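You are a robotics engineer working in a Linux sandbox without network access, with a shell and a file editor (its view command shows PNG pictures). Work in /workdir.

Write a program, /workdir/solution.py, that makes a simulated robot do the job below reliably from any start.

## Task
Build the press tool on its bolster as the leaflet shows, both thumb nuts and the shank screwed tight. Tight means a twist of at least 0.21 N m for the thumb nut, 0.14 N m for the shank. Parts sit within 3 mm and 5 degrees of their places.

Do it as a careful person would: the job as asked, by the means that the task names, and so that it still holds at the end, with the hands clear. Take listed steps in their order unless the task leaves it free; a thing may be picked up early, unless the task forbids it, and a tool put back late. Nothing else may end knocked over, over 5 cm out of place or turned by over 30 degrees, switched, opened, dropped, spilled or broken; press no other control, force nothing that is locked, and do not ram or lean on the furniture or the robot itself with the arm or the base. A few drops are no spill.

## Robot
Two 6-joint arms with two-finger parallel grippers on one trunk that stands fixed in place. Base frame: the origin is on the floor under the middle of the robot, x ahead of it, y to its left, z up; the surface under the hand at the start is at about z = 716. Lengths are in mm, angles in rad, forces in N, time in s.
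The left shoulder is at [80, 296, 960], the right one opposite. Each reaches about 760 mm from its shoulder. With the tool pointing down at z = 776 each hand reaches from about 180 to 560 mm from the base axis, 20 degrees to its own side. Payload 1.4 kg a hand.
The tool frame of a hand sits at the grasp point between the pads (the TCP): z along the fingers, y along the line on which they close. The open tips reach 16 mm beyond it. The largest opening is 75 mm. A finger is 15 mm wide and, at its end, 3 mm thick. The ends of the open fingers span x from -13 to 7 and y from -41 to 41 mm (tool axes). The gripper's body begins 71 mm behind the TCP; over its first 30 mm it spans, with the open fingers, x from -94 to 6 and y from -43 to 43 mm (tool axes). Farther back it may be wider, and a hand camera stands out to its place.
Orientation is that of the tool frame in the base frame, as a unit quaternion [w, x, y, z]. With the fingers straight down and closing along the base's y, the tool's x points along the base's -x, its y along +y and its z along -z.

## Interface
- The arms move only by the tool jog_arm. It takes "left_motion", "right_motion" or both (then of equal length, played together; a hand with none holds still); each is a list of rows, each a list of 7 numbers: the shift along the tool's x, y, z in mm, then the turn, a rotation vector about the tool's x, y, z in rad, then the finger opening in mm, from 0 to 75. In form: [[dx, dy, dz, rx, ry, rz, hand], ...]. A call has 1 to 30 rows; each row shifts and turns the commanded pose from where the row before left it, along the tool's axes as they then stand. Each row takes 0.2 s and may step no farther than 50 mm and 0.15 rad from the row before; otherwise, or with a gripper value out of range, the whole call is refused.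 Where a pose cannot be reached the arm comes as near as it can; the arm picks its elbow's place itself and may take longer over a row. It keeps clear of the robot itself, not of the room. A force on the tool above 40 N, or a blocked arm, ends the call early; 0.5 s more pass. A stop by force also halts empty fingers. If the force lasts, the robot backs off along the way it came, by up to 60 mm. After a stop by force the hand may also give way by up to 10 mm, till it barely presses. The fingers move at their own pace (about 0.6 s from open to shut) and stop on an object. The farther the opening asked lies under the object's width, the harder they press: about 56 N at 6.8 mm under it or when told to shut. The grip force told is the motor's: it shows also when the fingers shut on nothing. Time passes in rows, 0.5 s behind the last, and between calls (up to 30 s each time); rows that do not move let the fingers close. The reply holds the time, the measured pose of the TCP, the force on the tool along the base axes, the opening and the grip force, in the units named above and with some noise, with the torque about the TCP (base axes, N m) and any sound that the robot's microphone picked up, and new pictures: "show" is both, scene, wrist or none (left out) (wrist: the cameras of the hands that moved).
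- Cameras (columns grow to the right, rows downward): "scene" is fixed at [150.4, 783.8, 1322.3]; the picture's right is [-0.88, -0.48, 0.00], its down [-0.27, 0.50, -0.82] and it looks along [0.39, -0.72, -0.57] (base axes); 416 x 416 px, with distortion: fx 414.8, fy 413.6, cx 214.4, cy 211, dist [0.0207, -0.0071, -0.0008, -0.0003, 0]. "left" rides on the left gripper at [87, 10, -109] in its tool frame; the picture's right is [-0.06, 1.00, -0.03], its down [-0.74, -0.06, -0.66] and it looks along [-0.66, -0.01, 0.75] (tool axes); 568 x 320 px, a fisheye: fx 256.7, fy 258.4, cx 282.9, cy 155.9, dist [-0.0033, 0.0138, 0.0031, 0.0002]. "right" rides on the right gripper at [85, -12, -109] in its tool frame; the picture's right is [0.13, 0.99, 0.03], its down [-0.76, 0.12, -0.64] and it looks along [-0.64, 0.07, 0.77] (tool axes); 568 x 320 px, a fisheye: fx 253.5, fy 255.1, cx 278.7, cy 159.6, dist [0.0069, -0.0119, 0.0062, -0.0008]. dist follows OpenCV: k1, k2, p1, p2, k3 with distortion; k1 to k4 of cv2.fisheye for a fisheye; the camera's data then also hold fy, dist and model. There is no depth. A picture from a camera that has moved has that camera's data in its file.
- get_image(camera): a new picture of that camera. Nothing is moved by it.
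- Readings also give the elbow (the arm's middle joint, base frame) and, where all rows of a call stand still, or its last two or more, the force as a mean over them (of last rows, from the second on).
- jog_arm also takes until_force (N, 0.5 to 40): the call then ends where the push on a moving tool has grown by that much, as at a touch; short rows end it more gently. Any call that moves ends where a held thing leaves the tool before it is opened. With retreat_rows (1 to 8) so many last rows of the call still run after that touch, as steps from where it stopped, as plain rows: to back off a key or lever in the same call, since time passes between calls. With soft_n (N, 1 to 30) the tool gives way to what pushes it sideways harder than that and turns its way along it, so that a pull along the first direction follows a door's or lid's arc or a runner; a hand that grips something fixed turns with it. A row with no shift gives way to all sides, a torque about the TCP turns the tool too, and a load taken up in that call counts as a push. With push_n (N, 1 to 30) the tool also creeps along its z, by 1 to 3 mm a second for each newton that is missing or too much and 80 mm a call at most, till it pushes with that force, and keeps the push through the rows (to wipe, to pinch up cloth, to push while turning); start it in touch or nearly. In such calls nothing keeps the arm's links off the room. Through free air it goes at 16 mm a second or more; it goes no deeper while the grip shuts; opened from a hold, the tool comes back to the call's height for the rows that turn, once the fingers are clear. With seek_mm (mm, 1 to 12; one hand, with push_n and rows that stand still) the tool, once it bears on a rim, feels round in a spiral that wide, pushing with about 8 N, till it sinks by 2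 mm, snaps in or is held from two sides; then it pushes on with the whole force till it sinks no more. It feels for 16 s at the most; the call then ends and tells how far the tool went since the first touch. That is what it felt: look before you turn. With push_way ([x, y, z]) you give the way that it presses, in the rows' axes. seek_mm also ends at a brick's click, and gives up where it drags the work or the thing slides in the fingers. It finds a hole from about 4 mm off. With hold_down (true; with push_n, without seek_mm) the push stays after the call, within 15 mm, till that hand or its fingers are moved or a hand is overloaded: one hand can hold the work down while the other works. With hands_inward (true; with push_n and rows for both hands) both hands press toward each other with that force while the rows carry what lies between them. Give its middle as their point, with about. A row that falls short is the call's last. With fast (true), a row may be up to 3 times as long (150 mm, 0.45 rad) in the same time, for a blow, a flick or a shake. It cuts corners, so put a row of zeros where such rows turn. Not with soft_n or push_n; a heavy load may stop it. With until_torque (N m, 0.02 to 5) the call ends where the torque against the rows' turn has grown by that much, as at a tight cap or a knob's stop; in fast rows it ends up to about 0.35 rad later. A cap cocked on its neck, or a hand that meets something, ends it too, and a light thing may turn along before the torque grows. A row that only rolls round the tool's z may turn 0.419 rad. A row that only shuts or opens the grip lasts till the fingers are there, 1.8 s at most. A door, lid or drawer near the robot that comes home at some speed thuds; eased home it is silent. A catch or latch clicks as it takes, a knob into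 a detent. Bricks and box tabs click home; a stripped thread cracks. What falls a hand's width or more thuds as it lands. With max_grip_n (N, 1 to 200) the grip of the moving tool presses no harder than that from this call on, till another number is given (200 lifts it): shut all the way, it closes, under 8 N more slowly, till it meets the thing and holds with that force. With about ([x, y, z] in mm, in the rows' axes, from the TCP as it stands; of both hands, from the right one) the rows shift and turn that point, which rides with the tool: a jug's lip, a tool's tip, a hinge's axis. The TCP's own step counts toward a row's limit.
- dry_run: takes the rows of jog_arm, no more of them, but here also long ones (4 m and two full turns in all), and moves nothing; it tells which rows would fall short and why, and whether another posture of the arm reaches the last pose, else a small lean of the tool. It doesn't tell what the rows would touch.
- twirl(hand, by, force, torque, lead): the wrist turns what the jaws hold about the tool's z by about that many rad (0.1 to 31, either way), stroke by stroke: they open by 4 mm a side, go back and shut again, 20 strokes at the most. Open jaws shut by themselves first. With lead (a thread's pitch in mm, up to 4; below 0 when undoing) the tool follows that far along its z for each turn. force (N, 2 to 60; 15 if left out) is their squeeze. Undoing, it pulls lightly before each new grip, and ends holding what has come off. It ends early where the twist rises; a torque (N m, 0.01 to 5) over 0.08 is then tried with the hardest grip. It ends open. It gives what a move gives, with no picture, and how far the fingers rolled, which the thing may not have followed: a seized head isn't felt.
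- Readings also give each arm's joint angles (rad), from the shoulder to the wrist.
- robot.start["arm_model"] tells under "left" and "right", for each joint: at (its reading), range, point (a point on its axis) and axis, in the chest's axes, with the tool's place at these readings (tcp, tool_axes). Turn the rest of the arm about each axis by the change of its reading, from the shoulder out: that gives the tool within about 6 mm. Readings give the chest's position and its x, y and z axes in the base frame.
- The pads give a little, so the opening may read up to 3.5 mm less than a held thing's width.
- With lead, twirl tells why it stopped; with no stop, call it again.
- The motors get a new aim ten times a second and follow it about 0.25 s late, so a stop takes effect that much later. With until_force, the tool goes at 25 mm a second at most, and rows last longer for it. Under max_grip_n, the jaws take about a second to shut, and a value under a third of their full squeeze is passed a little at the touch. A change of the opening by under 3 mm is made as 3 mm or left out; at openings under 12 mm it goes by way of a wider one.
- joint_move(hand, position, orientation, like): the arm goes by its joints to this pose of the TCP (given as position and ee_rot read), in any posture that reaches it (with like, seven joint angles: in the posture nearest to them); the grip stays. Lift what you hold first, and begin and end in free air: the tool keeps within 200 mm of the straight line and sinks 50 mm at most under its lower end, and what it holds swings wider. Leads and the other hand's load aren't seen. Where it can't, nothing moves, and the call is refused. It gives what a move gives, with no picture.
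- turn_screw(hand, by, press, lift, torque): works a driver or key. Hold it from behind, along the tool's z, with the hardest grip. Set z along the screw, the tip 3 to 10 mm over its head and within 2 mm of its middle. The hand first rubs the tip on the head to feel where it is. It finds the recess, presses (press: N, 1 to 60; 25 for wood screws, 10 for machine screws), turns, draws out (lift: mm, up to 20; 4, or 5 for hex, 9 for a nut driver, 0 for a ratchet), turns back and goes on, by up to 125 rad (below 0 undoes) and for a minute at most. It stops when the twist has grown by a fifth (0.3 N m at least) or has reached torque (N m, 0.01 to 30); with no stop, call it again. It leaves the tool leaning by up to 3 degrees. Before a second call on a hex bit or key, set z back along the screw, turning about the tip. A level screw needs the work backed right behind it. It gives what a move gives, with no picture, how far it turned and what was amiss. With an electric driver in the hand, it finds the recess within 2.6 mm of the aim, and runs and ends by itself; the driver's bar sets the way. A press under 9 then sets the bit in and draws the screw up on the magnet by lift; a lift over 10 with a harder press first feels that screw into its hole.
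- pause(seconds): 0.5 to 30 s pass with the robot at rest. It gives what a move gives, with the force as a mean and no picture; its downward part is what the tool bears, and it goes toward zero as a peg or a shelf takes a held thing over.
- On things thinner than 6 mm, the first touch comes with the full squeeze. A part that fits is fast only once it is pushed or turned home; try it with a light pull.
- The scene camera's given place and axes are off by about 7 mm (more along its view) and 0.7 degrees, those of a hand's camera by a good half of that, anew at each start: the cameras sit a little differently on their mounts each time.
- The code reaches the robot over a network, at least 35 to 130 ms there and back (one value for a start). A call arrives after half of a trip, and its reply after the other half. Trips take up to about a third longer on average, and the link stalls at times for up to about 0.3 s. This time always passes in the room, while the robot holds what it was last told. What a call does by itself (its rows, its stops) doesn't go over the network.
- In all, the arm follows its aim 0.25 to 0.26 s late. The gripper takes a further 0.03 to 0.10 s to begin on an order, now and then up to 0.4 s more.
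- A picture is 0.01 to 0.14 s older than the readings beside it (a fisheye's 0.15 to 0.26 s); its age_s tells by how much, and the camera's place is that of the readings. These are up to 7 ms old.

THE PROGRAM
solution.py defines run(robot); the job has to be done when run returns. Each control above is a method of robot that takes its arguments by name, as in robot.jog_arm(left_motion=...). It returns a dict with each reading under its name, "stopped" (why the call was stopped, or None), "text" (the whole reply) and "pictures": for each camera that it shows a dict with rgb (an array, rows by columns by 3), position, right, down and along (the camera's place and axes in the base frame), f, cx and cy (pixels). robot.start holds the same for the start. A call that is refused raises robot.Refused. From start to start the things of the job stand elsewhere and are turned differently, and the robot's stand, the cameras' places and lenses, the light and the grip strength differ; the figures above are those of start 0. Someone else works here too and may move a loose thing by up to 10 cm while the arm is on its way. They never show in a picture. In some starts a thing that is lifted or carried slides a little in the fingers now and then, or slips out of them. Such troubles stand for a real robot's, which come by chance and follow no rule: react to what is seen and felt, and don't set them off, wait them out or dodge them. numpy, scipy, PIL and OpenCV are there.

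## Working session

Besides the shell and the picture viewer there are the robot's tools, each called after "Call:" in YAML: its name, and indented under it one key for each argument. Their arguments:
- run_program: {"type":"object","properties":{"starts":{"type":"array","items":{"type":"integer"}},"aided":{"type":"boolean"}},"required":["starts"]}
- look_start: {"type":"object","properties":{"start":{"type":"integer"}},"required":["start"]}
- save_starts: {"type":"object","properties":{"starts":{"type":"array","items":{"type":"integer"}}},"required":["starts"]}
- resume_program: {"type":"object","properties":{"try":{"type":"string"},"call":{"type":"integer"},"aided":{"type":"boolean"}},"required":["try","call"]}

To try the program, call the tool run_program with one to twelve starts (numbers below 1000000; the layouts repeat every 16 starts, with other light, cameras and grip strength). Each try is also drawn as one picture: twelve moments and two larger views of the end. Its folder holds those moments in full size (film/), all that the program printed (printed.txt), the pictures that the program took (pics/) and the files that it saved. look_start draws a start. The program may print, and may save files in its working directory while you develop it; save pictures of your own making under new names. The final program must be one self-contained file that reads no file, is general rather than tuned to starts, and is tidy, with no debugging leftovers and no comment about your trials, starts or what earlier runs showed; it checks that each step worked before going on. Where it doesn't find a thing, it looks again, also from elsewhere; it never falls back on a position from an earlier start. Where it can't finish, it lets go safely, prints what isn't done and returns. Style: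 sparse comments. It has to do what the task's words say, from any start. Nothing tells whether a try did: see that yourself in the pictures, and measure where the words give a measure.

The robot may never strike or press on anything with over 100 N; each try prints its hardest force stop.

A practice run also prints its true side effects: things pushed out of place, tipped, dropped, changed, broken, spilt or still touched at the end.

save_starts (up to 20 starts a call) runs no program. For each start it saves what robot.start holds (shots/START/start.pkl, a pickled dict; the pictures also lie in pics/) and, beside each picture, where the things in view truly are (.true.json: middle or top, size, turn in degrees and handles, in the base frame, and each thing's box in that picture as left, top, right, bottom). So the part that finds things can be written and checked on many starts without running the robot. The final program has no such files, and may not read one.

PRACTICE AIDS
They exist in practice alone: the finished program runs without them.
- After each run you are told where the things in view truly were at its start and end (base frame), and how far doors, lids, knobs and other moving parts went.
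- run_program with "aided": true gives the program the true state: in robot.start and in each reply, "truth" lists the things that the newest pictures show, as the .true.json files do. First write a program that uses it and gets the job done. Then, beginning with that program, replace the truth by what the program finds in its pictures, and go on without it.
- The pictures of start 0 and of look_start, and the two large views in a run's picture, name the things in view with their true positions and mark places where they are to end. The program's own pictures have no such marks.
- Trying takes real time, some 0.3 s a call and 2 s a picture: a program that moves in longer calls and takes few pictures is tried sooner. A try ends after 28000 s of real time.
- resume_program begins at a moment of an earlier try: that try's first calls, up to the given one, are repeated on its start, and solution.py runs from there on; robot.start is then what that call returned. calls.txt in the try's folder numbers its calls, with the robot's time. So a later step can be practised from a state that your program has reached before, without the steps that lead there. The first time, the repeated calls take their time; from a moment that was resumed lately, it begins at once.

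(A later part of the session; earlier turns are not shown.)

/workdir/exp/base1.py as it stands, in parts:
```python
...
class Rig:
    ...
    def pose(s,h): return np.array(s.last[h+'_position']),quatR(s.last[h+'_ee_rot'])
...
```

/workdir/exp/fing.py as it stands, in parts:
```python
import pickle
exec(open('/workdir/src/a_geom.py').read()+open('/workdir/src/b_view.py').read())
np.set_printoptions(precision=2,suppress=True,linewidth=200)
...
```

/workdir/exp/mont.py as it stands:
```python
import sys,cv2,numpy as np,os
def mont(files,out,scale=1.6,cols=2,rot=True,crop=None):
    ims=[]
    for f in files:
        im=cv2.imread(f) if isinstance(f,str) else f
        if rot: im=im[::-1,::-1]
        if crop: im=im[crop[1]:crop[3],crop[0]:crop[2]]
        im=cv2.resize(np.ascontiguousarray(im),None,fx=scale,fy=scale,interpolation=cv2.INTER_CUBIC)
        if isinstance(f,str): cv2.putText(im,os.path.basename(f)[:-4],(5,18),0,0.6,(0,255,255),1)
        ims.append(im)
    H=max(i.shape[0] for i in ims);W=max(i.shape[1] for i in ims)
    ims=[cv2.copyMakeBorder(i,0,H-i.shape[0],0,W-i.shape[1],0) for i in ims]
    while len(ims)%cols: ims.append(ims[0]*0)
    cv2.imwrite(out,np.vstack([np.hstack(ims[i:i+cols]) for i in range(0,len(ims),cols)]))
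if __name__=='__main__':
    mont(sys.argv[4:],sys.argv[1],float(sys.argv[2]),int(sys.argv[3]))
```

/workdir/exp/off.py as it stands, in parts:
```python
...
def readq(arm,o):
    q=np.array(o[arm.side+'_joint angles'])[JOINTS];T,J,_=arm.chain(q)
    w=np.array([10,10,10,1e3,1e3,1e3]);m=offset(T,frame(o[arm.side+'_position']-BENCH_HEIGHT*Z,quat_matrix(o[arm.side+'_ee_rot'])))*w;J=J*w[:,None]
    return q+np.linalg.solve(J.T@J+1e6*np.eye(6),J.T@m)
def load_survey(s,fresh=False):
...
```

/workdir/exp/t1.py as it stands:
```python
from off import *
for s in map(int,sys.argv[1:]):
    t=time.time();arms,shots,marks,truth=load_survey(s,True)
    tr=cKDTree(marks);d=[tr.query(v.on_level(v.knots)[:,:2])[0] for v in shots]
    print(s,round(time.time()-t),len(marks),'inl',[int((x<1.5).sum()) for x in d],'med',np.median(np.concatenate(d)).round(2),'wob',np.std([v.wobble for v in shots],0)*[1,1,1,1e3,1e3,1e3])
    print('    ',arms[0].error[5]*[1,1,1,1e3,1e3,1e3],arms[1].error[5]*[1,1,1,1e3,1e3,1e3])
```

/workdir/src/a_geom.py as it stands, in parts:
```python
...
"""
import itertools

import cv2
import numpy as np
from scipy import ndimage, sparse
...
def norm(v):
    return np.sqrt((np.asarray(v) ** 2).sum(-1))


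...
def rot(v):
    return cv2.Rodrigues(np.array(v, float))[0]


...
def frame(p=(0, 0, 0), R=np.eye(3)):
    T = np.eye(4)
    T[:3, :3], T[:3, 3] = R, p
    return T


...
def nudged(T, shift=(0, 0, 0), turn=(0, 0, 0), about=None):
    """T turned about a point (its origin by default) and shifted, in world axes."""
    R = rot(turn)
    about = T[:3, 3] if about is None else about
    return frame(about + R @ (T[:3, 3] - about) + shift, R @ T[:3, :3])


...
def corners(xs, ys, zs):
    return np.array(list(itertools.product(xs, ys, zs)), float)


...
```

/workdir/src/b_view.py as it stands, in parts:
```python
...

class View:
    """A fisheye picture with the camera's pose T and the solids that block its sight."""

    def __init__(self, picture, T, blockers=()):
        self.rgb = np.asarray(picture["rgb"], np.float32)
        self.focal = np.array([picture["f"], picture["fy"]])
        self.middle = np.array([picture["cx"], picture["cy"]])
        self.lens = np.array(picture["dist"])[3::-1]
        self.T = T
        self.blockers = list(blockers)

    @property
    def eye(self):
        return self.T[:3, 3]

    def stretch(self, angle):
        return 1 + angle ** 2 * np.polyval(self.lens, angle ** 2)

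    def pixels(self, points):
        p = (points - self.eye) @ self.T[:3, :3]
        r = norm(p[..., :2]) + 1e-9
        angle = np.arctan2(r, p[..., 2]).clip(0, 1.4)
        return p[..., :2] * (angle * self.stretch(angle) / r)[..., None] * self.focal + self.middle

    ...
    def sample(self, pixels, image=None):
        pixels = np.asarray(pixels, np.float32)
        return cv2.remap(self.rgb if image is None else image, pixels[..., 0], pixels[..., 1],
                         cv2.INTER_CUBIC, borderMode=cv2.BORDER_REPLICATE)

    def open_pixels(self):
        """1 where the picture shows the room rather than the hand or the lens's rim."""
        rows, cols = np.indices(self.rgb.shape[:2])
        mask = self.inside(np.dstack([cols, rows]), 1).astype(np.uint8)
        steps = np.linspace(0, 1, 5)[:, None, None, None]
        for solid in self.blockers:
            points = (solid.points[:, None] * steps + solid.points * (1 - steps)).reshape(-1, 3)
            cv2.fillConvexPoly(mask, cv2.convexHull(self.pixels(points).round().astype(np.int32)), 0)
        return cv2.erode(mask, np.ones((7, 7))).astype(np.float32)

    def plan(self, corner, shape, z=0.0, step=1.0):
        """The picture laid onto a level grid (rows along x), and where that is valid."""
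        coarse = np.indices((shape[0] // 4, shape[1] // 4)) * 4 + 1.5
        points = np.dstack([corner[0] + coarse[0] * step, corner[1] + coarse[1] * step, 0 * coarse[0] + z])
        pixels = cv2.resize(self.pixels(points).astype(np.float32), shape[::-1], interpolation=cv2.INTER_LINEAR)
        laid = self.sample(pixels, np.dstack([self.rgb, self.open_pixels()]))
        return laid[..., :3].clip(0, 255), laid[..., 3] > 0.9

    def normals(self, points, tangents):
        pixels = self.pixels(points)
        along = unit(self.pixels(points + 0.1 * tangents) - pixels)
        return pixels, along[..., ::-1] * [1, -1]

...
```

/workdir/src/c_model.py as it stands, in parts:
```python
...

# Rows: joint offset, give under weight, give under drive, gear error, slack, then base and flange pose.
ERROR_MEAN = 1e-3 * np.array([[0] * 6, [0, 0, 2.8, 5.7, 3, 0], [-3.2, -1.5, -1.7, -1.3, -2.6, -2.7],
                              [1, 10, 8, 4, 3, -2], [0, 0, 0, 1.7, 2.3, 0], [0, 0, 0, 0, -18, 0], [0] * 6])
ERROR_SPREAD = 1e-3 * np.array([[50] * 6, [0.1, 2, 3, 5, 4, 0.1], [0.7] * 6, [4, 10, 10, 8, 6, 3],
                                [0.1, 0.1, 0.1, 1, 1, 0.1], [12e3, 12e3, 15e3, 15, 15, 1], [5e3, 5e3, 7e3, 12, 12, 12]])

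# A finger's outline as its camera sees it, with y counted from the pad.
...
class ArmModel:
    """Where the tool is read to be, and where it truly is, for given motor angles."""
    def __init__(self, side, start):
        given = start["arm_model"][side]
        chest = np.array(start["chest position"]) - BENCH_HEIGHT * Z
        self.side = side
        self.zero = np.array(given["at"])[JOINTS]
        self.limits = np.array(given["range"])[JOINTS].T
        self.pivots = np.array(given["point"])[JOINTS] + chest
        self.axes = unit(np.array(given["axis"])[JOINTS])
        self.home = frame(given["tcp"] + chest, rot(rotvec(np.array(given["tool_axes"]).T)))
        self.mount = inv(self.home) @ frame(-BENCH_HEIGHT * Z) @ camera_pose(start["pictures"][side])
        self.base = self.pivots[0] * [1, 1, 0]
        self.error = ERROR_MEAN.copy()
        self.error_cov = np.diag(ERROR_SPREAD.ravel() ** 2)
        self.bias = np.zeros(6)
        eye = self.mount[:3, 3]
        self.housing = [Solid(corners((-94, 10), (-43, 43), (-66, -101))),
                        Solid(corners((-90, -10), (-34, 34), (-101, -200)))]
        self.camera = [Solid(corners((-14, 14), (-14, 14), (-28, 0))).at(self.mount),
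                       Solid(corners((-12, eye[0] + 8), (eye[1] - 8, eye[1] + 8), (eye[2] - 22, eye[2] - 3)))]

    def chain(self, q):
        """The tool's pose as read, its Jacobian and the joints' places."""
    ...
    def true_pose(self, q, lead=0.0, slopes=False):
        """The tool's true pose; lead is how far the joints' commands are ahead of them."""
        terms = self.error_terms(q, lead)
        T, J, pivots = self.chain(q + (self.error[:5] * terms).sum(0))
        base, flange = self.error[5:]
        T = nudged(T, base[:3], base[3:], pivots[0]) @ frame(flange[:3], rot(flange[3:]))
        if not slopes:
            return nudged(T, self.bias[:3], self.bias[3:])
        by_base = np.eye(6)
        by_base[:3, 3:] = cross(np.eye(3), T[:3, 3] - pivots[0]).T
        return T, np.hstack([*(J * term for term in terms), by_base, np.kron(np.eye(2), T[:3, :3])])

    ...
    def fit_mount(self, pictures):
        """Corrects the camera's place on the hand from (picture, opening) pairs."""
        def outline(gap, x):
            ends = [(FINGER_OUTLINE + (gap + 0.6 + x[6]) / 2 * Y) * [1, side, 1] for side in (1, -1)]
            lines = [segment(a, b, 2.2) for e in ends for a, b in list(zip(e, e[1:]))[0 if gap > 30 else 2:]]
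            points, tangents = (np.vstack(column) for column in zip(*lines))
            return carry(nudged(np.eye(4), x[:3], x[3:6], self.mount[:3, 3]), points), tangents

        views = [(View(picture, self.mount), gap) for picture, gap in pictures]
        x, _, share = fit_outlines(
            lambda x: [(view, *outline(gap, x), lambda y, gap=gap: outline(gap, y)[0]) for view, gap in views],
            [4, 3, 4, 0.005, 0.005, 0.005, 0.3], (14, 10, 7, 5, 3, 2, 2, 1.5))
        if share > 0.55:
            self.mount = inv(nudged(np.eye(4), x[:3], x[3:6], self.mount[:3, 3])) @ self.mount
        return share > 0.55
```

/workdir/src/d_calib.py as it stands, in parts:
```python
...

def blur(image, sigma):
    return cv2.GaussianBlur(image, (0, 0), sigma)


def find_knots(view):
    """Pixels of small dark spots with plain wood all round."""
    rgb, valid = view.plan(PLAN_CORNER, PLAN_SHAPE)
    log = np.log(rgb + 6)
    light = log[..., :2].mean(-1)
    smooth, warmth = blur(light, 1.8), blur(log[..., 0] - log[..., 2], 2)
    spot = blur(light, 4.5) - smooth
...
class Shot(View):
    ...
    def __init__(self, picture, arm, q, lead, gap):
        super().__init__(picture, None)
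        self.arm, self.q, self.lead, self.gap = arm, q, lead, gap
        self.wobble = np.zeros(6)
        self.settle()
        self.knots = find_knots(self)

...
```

View /tmp/m.png

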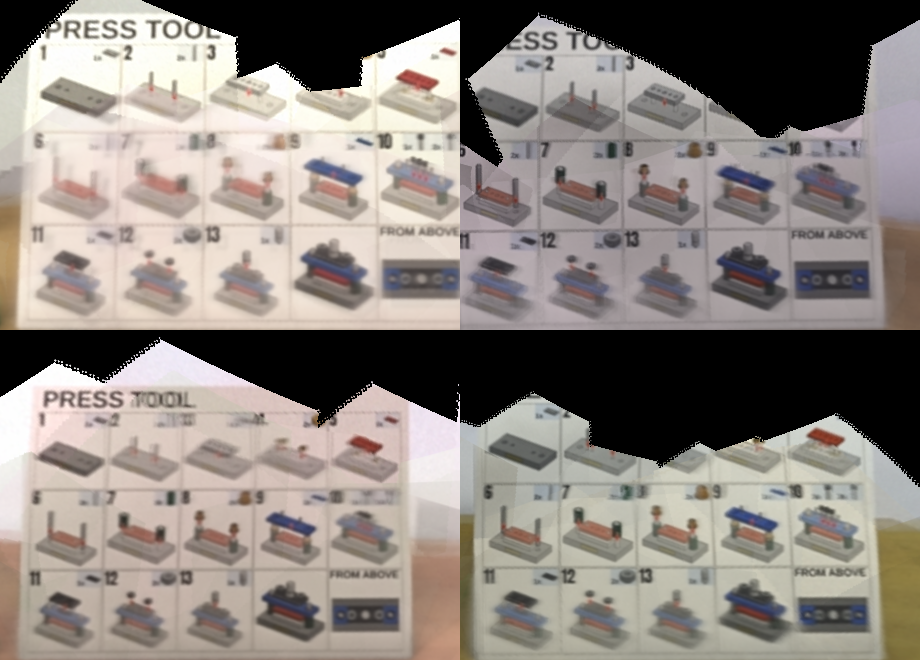

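```bash
cd /workdir
cd exp; export OMP_NUM_THREADS=1; cat > t12.py <<'E'
from off import *
for s in (0,1,2,3):
  log=pickle.load(open(f'/workdir/runs/006_start{s}/log.pkl','rb'));st=log[0][2]
  for h in('left','right'):
    arm=ArmModel(h,st);A=[];B=[]
    for n,k,o in log:
        if n=='jog_arm' and h+'_motion' in k:
            q=readq(arm,o);T,J,_=arm.chain(q);A.append(o['qc'][h]-q);B.append(J.T@np.r_[np.array(o[h+'_ft_force'])/1000,o[h+'_torque']])
    A=np.array(A);B=np.array(B);c=np.array([np.polyfit(A[:,i],B[:,i],1) for i in range(6)])
    print(s,h,'k',c[:,0].round(1),'off',c[:,1],'res',(B-A*c[:,0]-c[:,1]).std(0))
print(o['text'] if 'left_position' in o else log[-2][2]['text'])
E
python t12.py
```

```text
0 left k [ -28.4   34.7 -168.6  -70.6   -9.   -10. ] off [ 0.11  0.18  0.05 -0.48 -0.07  0.09] res [0.32 0.66 1.24 2.   0.13 0.19]
0 right k [ -36.9   36.7 -163.9   49.8   -4.1   -7.3] off [-0.06  0.15 -0.48 -0.77 -0.06  0.05] res [0.4  0.67 1.1  2.14 0.13 0.22]
1 left k [ -33.9   39.1 -140.3   -5.    -7.6   -7.5] off [ 0.02  0.1  -0.42 -0.43 -0.03  0.07] res [0.33 0.6  1.77 2.03 0.13 0.2 ]
1 right k [ -55.7   34.  -133.5   12.3   -6.    -6.4] off [-0.09  0.19 -0.02 -0.15  0.02  0.04] res [0.34 0.77 1.21 1.92 0.12 0.19]
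2 left k [ -54.5   34.9 -136.1  -41.5   -7.9   -6. ] off [ 0.01  0.21 -0.02 -0.43 -0.06  0.09] res [0.4  0.5  1.53 1.83 0.15 0.18]
2 right k [ -68.7   38.6 -151.1   -2.4   -4.2   -7.1] off [-0.21  0.25  0.17 -0.24 -0.03  0.05] res [0.36 0.52 1.3  2.15 0.15 0.21]
3 left k [ -54.3   42.7 -100.   -58.2   -5.    -7.5] off [ 0.06  0.07 -0.69 -0.72 -0.07  0.05] res [0.42 0.59 2.26 2.1  0.14 0.19]
3 right k [ -27.3   39.9 -132.3   18.5   -5.9   -6.5] off [-0.1   0.07 -0.01 -0.3  -0.02  0.06] res [0.38 0.7  1.67 2.28 0.12 0.22]
time: 90.5
left_position: [203.0, 506.7, 948.7]
left_ee_rot: [0.001, -0.439, 0.898, 0.008]
left_ft_force: [3.8, 5.5, 1.8]
left_torque: [0.13, 0.05, 0.09]
left_finger_gap: 0.0
left_finger_force: 43.6
left_joint angles: [-0.949, 0.087, 0.0, 1.857, 1.189, 1.585, -0.04]
left_elbow: [84.9, 335.1, 1223.1]
right_position: [206.9, -505.8, 950.3]
right_ee_rot: [0.002, 0.449, 0.894, -0.008]
right_ft_force: [4.2, -5.2, 2.2]
right_torque: [-0.07, -0.05, -0.12]
right_finger_gap: 0.0
right_finger_force: 43.1
right_joint angles: [-0.941, 0.091, 0.0, 1.847, 1.194, 1.583, -0.01]
right_elbow: [86.0, -336.2, 1222.9]
right joints allow a turn about the tool's z of: [2.269, -2.094]
chest position: [0.2, -0.0, 960.0]
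chest axes: [[1.0, 0.0, 0.0], [0.0, 1.0, 0.0], [0.0, 0.0, 1.0]]
```

```bash
cd /workdir && python - <<'E'
import re
s=open('src/a_geom.py').read()
s=s.replace("import itertools\n","import itertools\nfrom collections import namedtuple\nfrom functools import cached_property\n")
open('src/a_geom.py','w').write(s)

s=open('src/b_view.py').read()
s=s.replace('''class View:
    """A fisheye picture with the camera's pose T and the solids that block its sight."""

    def __init__(self, picture, T, blockers=()):
        self.rgb = np.asarray(picture["rgb"], np.float32)
''','''def blur(image, sigma):
    return cv2.GaussianBlur(image, (0, 0), sigma)


class View:
    """A fisheye picture with the camera's pose T and the solids that block its sight."""

    def __init__(self, picture, T, blockers=(), white=1.0):
        self.rgb = (np.asarray(picture["rgb"]) / white).astype(np.float32)
''')
s=s.replace('''    def open_pixels(self):''','''    @cached_property
    def open_pixels(self):''').replace("self.open_pixels()","self.open_pixels")
s=s.replace('''    def plan(self, corner''','''    @cached_property
    def colours(self):
        hue, purity, light = cv2.split(cv2.cvtColor(blur(self.rgb, 0.8) + 3, cv2.COLOR_RGB2HSV))
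        wood = (hue > 12) & (hue < 65) & (purity > 0.16) & (light > 30)
        light = light / np.median(np.append(light[wood], 120))
        usual = cv2.blur(purity * wood, (61, 61)) / (cv2.blur(wood.astype(np.float32), (61, 61)) + 1e-3)
        return {"wood": wood,
                "gold": wood & (purity > usual + 0.1),
                "grey": (purity < 0.15) & (light > 0.45),
                "black": (purity < 0.25) & (light < 0.55),
                "red": ((hue < 18) | (hue > 345)) & (purity > 0.6),
                "blue": (abs(hue - 220) < 25) & (purity > 0.45),
                "green": (abs(hue - 135) < 40) & (purity > 0.28)}

    @cached_property
    def grain(self):
        """Edge strength from 0 to 1, as a vector at twice the angle of the edge's normal."""
        smooth, light = blur(self.rgb, 0.7), 8 * (norm(blur(self.rgb, 2)) + 30)[..., None]
        across, down = cv2.Sobel(smooth, -1, 1, 0) / light, cv2.Sobel(smooth, -1, 0, 1) / light
        doubled = np.dstack([(across ** 2 - down ** 2).sum(-1), 2 * (across * down).sum(-1)])
        return blur(doubled / (norm(doubled) + 0.04 ** 2)[..., None], 0.8)

    def shows(self, colour, pixels):
        return self.sample(pixels, self.colours[colour].astype(np.float32))

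    def agreement(self, points, tangents, shifts):
        """How well an outline follows the picture's edges, summed over its points, for each shift."""
        across, down = self.normals(points, tangents)[1].T
        doubled = np.column_stack([across ** 2 - down ** 2, 2 * across * down])
        return (self.sample(self.pixels(points + shifts[:, None]), self.grain) * doubled).sum((1, 2))

    def plan(self, corner''')
open('src/b_view.py','w').write(s)

s=open('src/d_calib.py').read()
s=s.replace('''def blur(image, sigma):
    return cv2.GaussianBlur(image, (0, 0), sigma)


''','')
s=s.replace("super().__init__(picture, None)","super().__init__(picture, None, white=arm.white)")
open('src/d_calib.py','w').write(s)

s=open('src/c_model.py').read()
s=s.replace('''# Rows: joint offset, give under weight, give under drive, gear error, slack, then base and flange pose.
ERROR_MEAN = 1e-3 * np.array([[0] * 6, [0, 0, 2.8, 5.7, 3, 0], [-3.2, -1.5, -1.7, -1.3, -2.6, -2.7],
                              [1, 10, 8, 4, 3, -2], [0, 0, 0, 1.7, 2.3, 0], [0, 0, 0, 0, -18, 0], [0] * 6])
ERROR_SPREAD = 1e-3 * np.array([[50] * 6, [0.1, 2, 3, 5, 4, 0.1], [0.7] * 6, [4, 10, 10, 8, 6, 3],
                                [0.1, 0.1, 0.1, 1, 1, 0.1], [12e3, 12e3, 15e3, 15, 15, 1], [5e3, 5e3, 7e3, 12, 12, 12]])
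''','''# Rows: joint offset, give under weight, give under drive, gear error, slack, base pose, flange pose, stretch.
ERROR_MEAN = 1e-3 * np.array([[0] * 6, [0, 0, 2.8, 5.7, 3, 0], [-3.2, -1.5, -1.7, -1.3, -2.6, -2.7],
                              [1, 10, 8, 4, 3, -2], [0, 0, 0, 1.7, 2.3, 0], [0, 0, 0, 0, -18, 0], [0] * 6, [0] * 6])
ERROR_SPREAD = 1e-3 * np.array([[50] * 6, [0.1, 2, 3, 5, 4, 0.1], [0.7] * 6, [4, 10, 10, 8, 6, 3],
                                [0.1, 0.1, 0.1, 1, 1, 0.1], [12e3, 12e3, 15e3, 15, 15, 1],
                                [5e3, 5e3, 7e3, 12, 12, 12], [20, 3, 3, 4, 6, 3]])
''')
s=s.replace('''        base, flange = self.error[5:]
        T = nudged(T, base[:3], base[3:], pivots[0]) @ frame(flange[:3], rot(flange[3:]))
''','''        base, flange, stretch = self.error[5:]
        by_stretch = np.kron(np.eye(6, 3), (T[:3, 3] - self.base - 300 * X)[:2])
        T = nudged(T, base[:3] + by_stretch[:3] @ stretch, base[3:], pivots[0]) @ frame(flange[:3], rot(flange[3:]))
''').replace("np.kron(np.eye(2), T[:3, :3])])","np.kron(np.eye(2), T[:3, :3]), by_stretch])")
s=s.replace("        self.bias = np.zeros(6)\n","        self.bias = np.zeros(6)\n        self.white = np.ones(3)\n")
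s=s.replace('''"""Corrects the camera's place on the hand from (picture, opening) pairs."""''','''"""Corrects the camera's place and colour cast by the fingers in (picture, opening) pairs."""''')
s=s.replace('''        return share > 0.55
''','''        face = corners([7], (-12, -9, 9, 12), (-40, -45, -50))
        grey = np.median([view.sample(view.pixels(face + np.sign(face) * gap / 2 * Y)[None])
                          for view, gap in ((View(p, self.mount), gap) for p, gap in pictures)], (1, 2)).sum(0)
        self.white = grey / grey.mean()
        return share > 0.55
''')
open('src/c_model.py','w').write(s)
E
cd exp; export OMP_NUM_THREADS=1; (python t1.py 0 1 2 3 4 5 > /tmp/a.txt & python t1.py 6 7 8 9 10 11 > /tmp/b.txt; wait; cat /tmp/a.txt /tmp/b.txt | sed 's/inl.*med//');  (python dims.py 0 1 2 3 4 5 > /tmp/a.txt & python dims.py 6 7 8 9 10 11 > /tmp/b.txt; wait; cat /tmp/a.txt /tmp/b.txt | sed 's/res.*//'); python - <<'E'
from off import *
np.set_printoptions(precision=1)
E=[]
for s in range(12):
    for a in load_survey(s)[0]:
        e=a.error*1e3;e[5:7,:3]/=1e3;E.append(e)
E=np.array(E);print(E.mean(0));print(E.std(0));print(np.c_[E[:,0,1:4],E[:,7]])
E
```

```text
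0 6 87  0.23 wob [0.52 0.33 0.26 0.87 0.84 1.48]
     [ -7.21   2.77   3.25  -2.02 -19.41  -0.01] [  7.22  -2.27   3.35   8.68 -20.46  -0.01]
1 6 111  0.24 wob [0.23 0.27 0.22 0.46 0.49 1.14]
     [  1.8   -0.47  -3.45   1.   -20.42  -0.  ] [ -1.92   0.24  -4.48   3.91 -11.11   0.01]
2 5 76  0.42 wob [0.16 0.21 0.13 0.58 0.51 0.93]
     [ -2.71  -0.34  -8.45   4.37 -13.88  -0.01] [  2.59   0.43  -9.73  -1.9  -13.36  -0.  ]
3 5 81  0.24 wob [0.55 0.23 0.19 0.57 1.09 1.16]
     [  1.5    1.27  -6.79   0.16 -20.06   0.01] [ -1.51  -1.38  -5.41  -4.02 -14.06  -0.  ]
4 5 91  0.23 wob [0.24 0.16 0.09 0.35 0.55 1.01]
     [ -2.96  -0.84  -7.27  -0.25 -23.53  -0.01] [  2.92   0.78 -10.51  -3.26 -18.13  -0.01]
5 6 100  0.22 wob [0.26 0.22 0.14 0.54 0.8  1.05]
     [  1.76  -0.17   2.22  -2.05 -11.35   0.  ] [ -1.65   0.09  -1.12  -0.64 -16.24   0.  ]
6 6 89  0.27 wob [0.37 0.23 0.25 0.59 0.87 1.06]
     [  2.87  -0.73  -1.21   3.58 -17.79   0.  ] [ -2.95   0.49  -5.42  -1.3  -18.72   0.01]
7 6 101  0.23 wob [0.21 0.26 0.12 0.49 0.56 1.13]
     [  1.32  -0.63  -7.61  -0.49 -14.13   0.  ] [ -1.33   0.5   -5.95  -2.04 -17.72   0.  ]
8 5 97  0.21 wob [0.41 0.27 0.18 0.67 0.8  1.16]
     [ -3.1    1.61  -2.07   4.02 -15.7   -0.  ] [  3.09  -1.39  -2.99   1.4  -23.06  -0.01]
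9 6 111  0.3 wob [0.37 0.28 0.16 0.65 0.6  0.88]
     [ -0.55  -0.26  -0.53  -1.65 -14.38  -0.  ] [  0.52   0.37  -0.7    0.04 -11.43  -0.  ]
10 5 86  0.49 wob [0.49 0.37 0.23 0.72 0.64 1.36]
     [ -2.96   0.6  -13.1    3.67 -10.54  -0.  ] [  3.02  -0.52  -7.41  -2.82 -23.02  -0.01]
11 5 89  0.4 wob [0.23 0.3  0.13 0.48 0.75 1.09]
     [  4.43  -2.07   1.     2.59 -22.52   0.01] [ -4.21   1.83  -3.45  -0.67 -11.64   0.01]
0 0.958 aff [  4.1   23.25  -7.1  -24.98   3.02  -5.77] 
1 1.006 aff [ 0.24 -6.9  -4.01  7.23  1.4   1.98] 
2 1.006 aff [ -0.51  20.18   1.98 -22.77  -0.01  -8.71] 
3 0.999 aff [ 3.41 -7.64 -9.56  8.65  3.14  1.3 ] 
4 0.986 aff [  0.07  14.67   0.02 -16.45   1.67  -6.38] 
5 1.003 aff [-0.51 -7.94 -4.47  8.67 -0.75  2.66] 
6 1.036 aff [ -1.12 -16.81   4.4   15.9   -1.5    6.93] 
7 1.016 aff [ -1.31 -14.54  -4.77  14.36  -0.67   6.43] 
8 1.006 aff [  1.15  15.97  -6.54 -16.13  -0.12  -3.44] 
9 1.006 aff [  2.8    0.14 -11.99  -0.7    3.17   0.57] 
10 1.003 aff [ -1.58  14.52   7.66 -15.72  -1.73  -4.95] 
11 1.027 aff [ -0.12 -17.63   1.39  16.1   -0.65   5.38] 
[[ -0.4  10.4   0.2   0.6   1.6   3.3]
 [  0.   -0.1   1.8   6.7   2.8   0. ]
 [ -3.3  -1.8  -1.3  -1.2  -2.3  -2.6]
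 [  0.1  12.1   6.8   3.8   3.6  -1.9]
 [  0.    0.    0.    2.    2.1   0. ]
 [ -0.   -0.   -4.1   0.4 -16.8  -0. ]
 [  0.    0.4   0.4   1.4  -2.9   0.1]
 [ -7.6  -0.2  -0.3   0.2  -0.9   0.3]]
[[16.3  8.2  7.9 37.7 21.  39.5]
 [ 0.   0.3  1.   0.8  0.3  0. ]
 [ 0.3  0.4  0.4  0.2  0.2  0.3]
 [ 0.8  2.8  2.1  1.6  1.2  0.8]
 [ 0.   0.   0.   0.4  0.1  0. ]
 [ 3.2  1.2  4.3  3.   4.1  0. ]
 [ 0.5  0.8  1.5  1.7  1.8  2.2]
 [11.6  1.   0.9  0.8  1.7  1.2]]
[[  6.5  -4.4 -38.3  -2.6  -0.5  -1.2   2.5   0.5  -1.3]
 [ 16.3  25.1  82.8 -53.6   0.8  -0.1  -0.8  -3.9  -1.5]
 [ 22.5   7.5  10.7  -6.1  -0.6   0.1  -0.1  -0.5  -0.5]
 [  9.8  -3.6  -9.3  -3.3  -0.    0.1   0.5  -1.9   0.3]
 [  1.6   2.5 -61.1  -7.9   0.9  -0.7   0.4  -1.1  -2.4]
 [  7.   -1.1  16.8  -3.1  -0.8  -1.    0.4  -1.3   0.7]
 [ 23.6   1.6  55.2 -20.2  -2.2  -1.9  -0.2  -2.1   0.4]
 [ 12.5   7.7   3.3  -4.6  -1.1  -0.7   0.5  -0.7   1.1]
 [ 16.   -3.5 -43.9  -8.6  -0.    0.3  -0.    0.3   0.5]
 [ 12.4   2.4  17.4  -5.   -0.8  -0.7   0.7  -2.4   0.6]
 [ 12.1  -3.2  20.5  -8.2   0.2   1.3  -0.4   1.3   0.1]
 [  4.8  -5.9  -6.9  -3.3   0.    0.6   1.    0.2   1.8]
 [  9.3   7.1  -7.7  -4.1   0.7  -0.2  -0.2   1.3  -1.5]
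 [ -2.8  -8.3 -50.9   4.2  -2.4  -1.8   0.6  -5.7   2.4]
 [ 11.9   1.9  29.8  -6.7   0.    1.2  -0.1   0.4   0.9]
 [ 12.3  -1.6 -16.7  -6.3  -0.1  -0.3   0.6  -0.7   1.5]
 [ 11.3  -7.7 -15.   -6.2  -0.3  -1.2   1.8   1.6  -0.1]
 [ 15.    4.6  50.  -18.6   1.    0.6  -0.9  -2.7   2.1]
 [ 13.4   9.7  33.1  -7.3  -0.3  -0.2  -0.4  -1.1  -0.5]
 [ 12.6  -2.2  46.7 -10.5   0.1  -1.1   0.2  -1.3   0.1]
 [-12.2 -11.7 -62.3  15.6   2.    0.7  -0.1  -1.9  -0.4]
 [ 12.8  -7.1 -12.5  -5.8   0.2  -0.1  -0.5   0.2   1.2]
 [ 22.8   4.9  15.6  -7.5   0.6  -0.1  -0.6   1.7  -0.1]
 [ -3.  -10.9 -42.4  -2.   -2.5  -2.    0.9  -1.2   2.6]]
```

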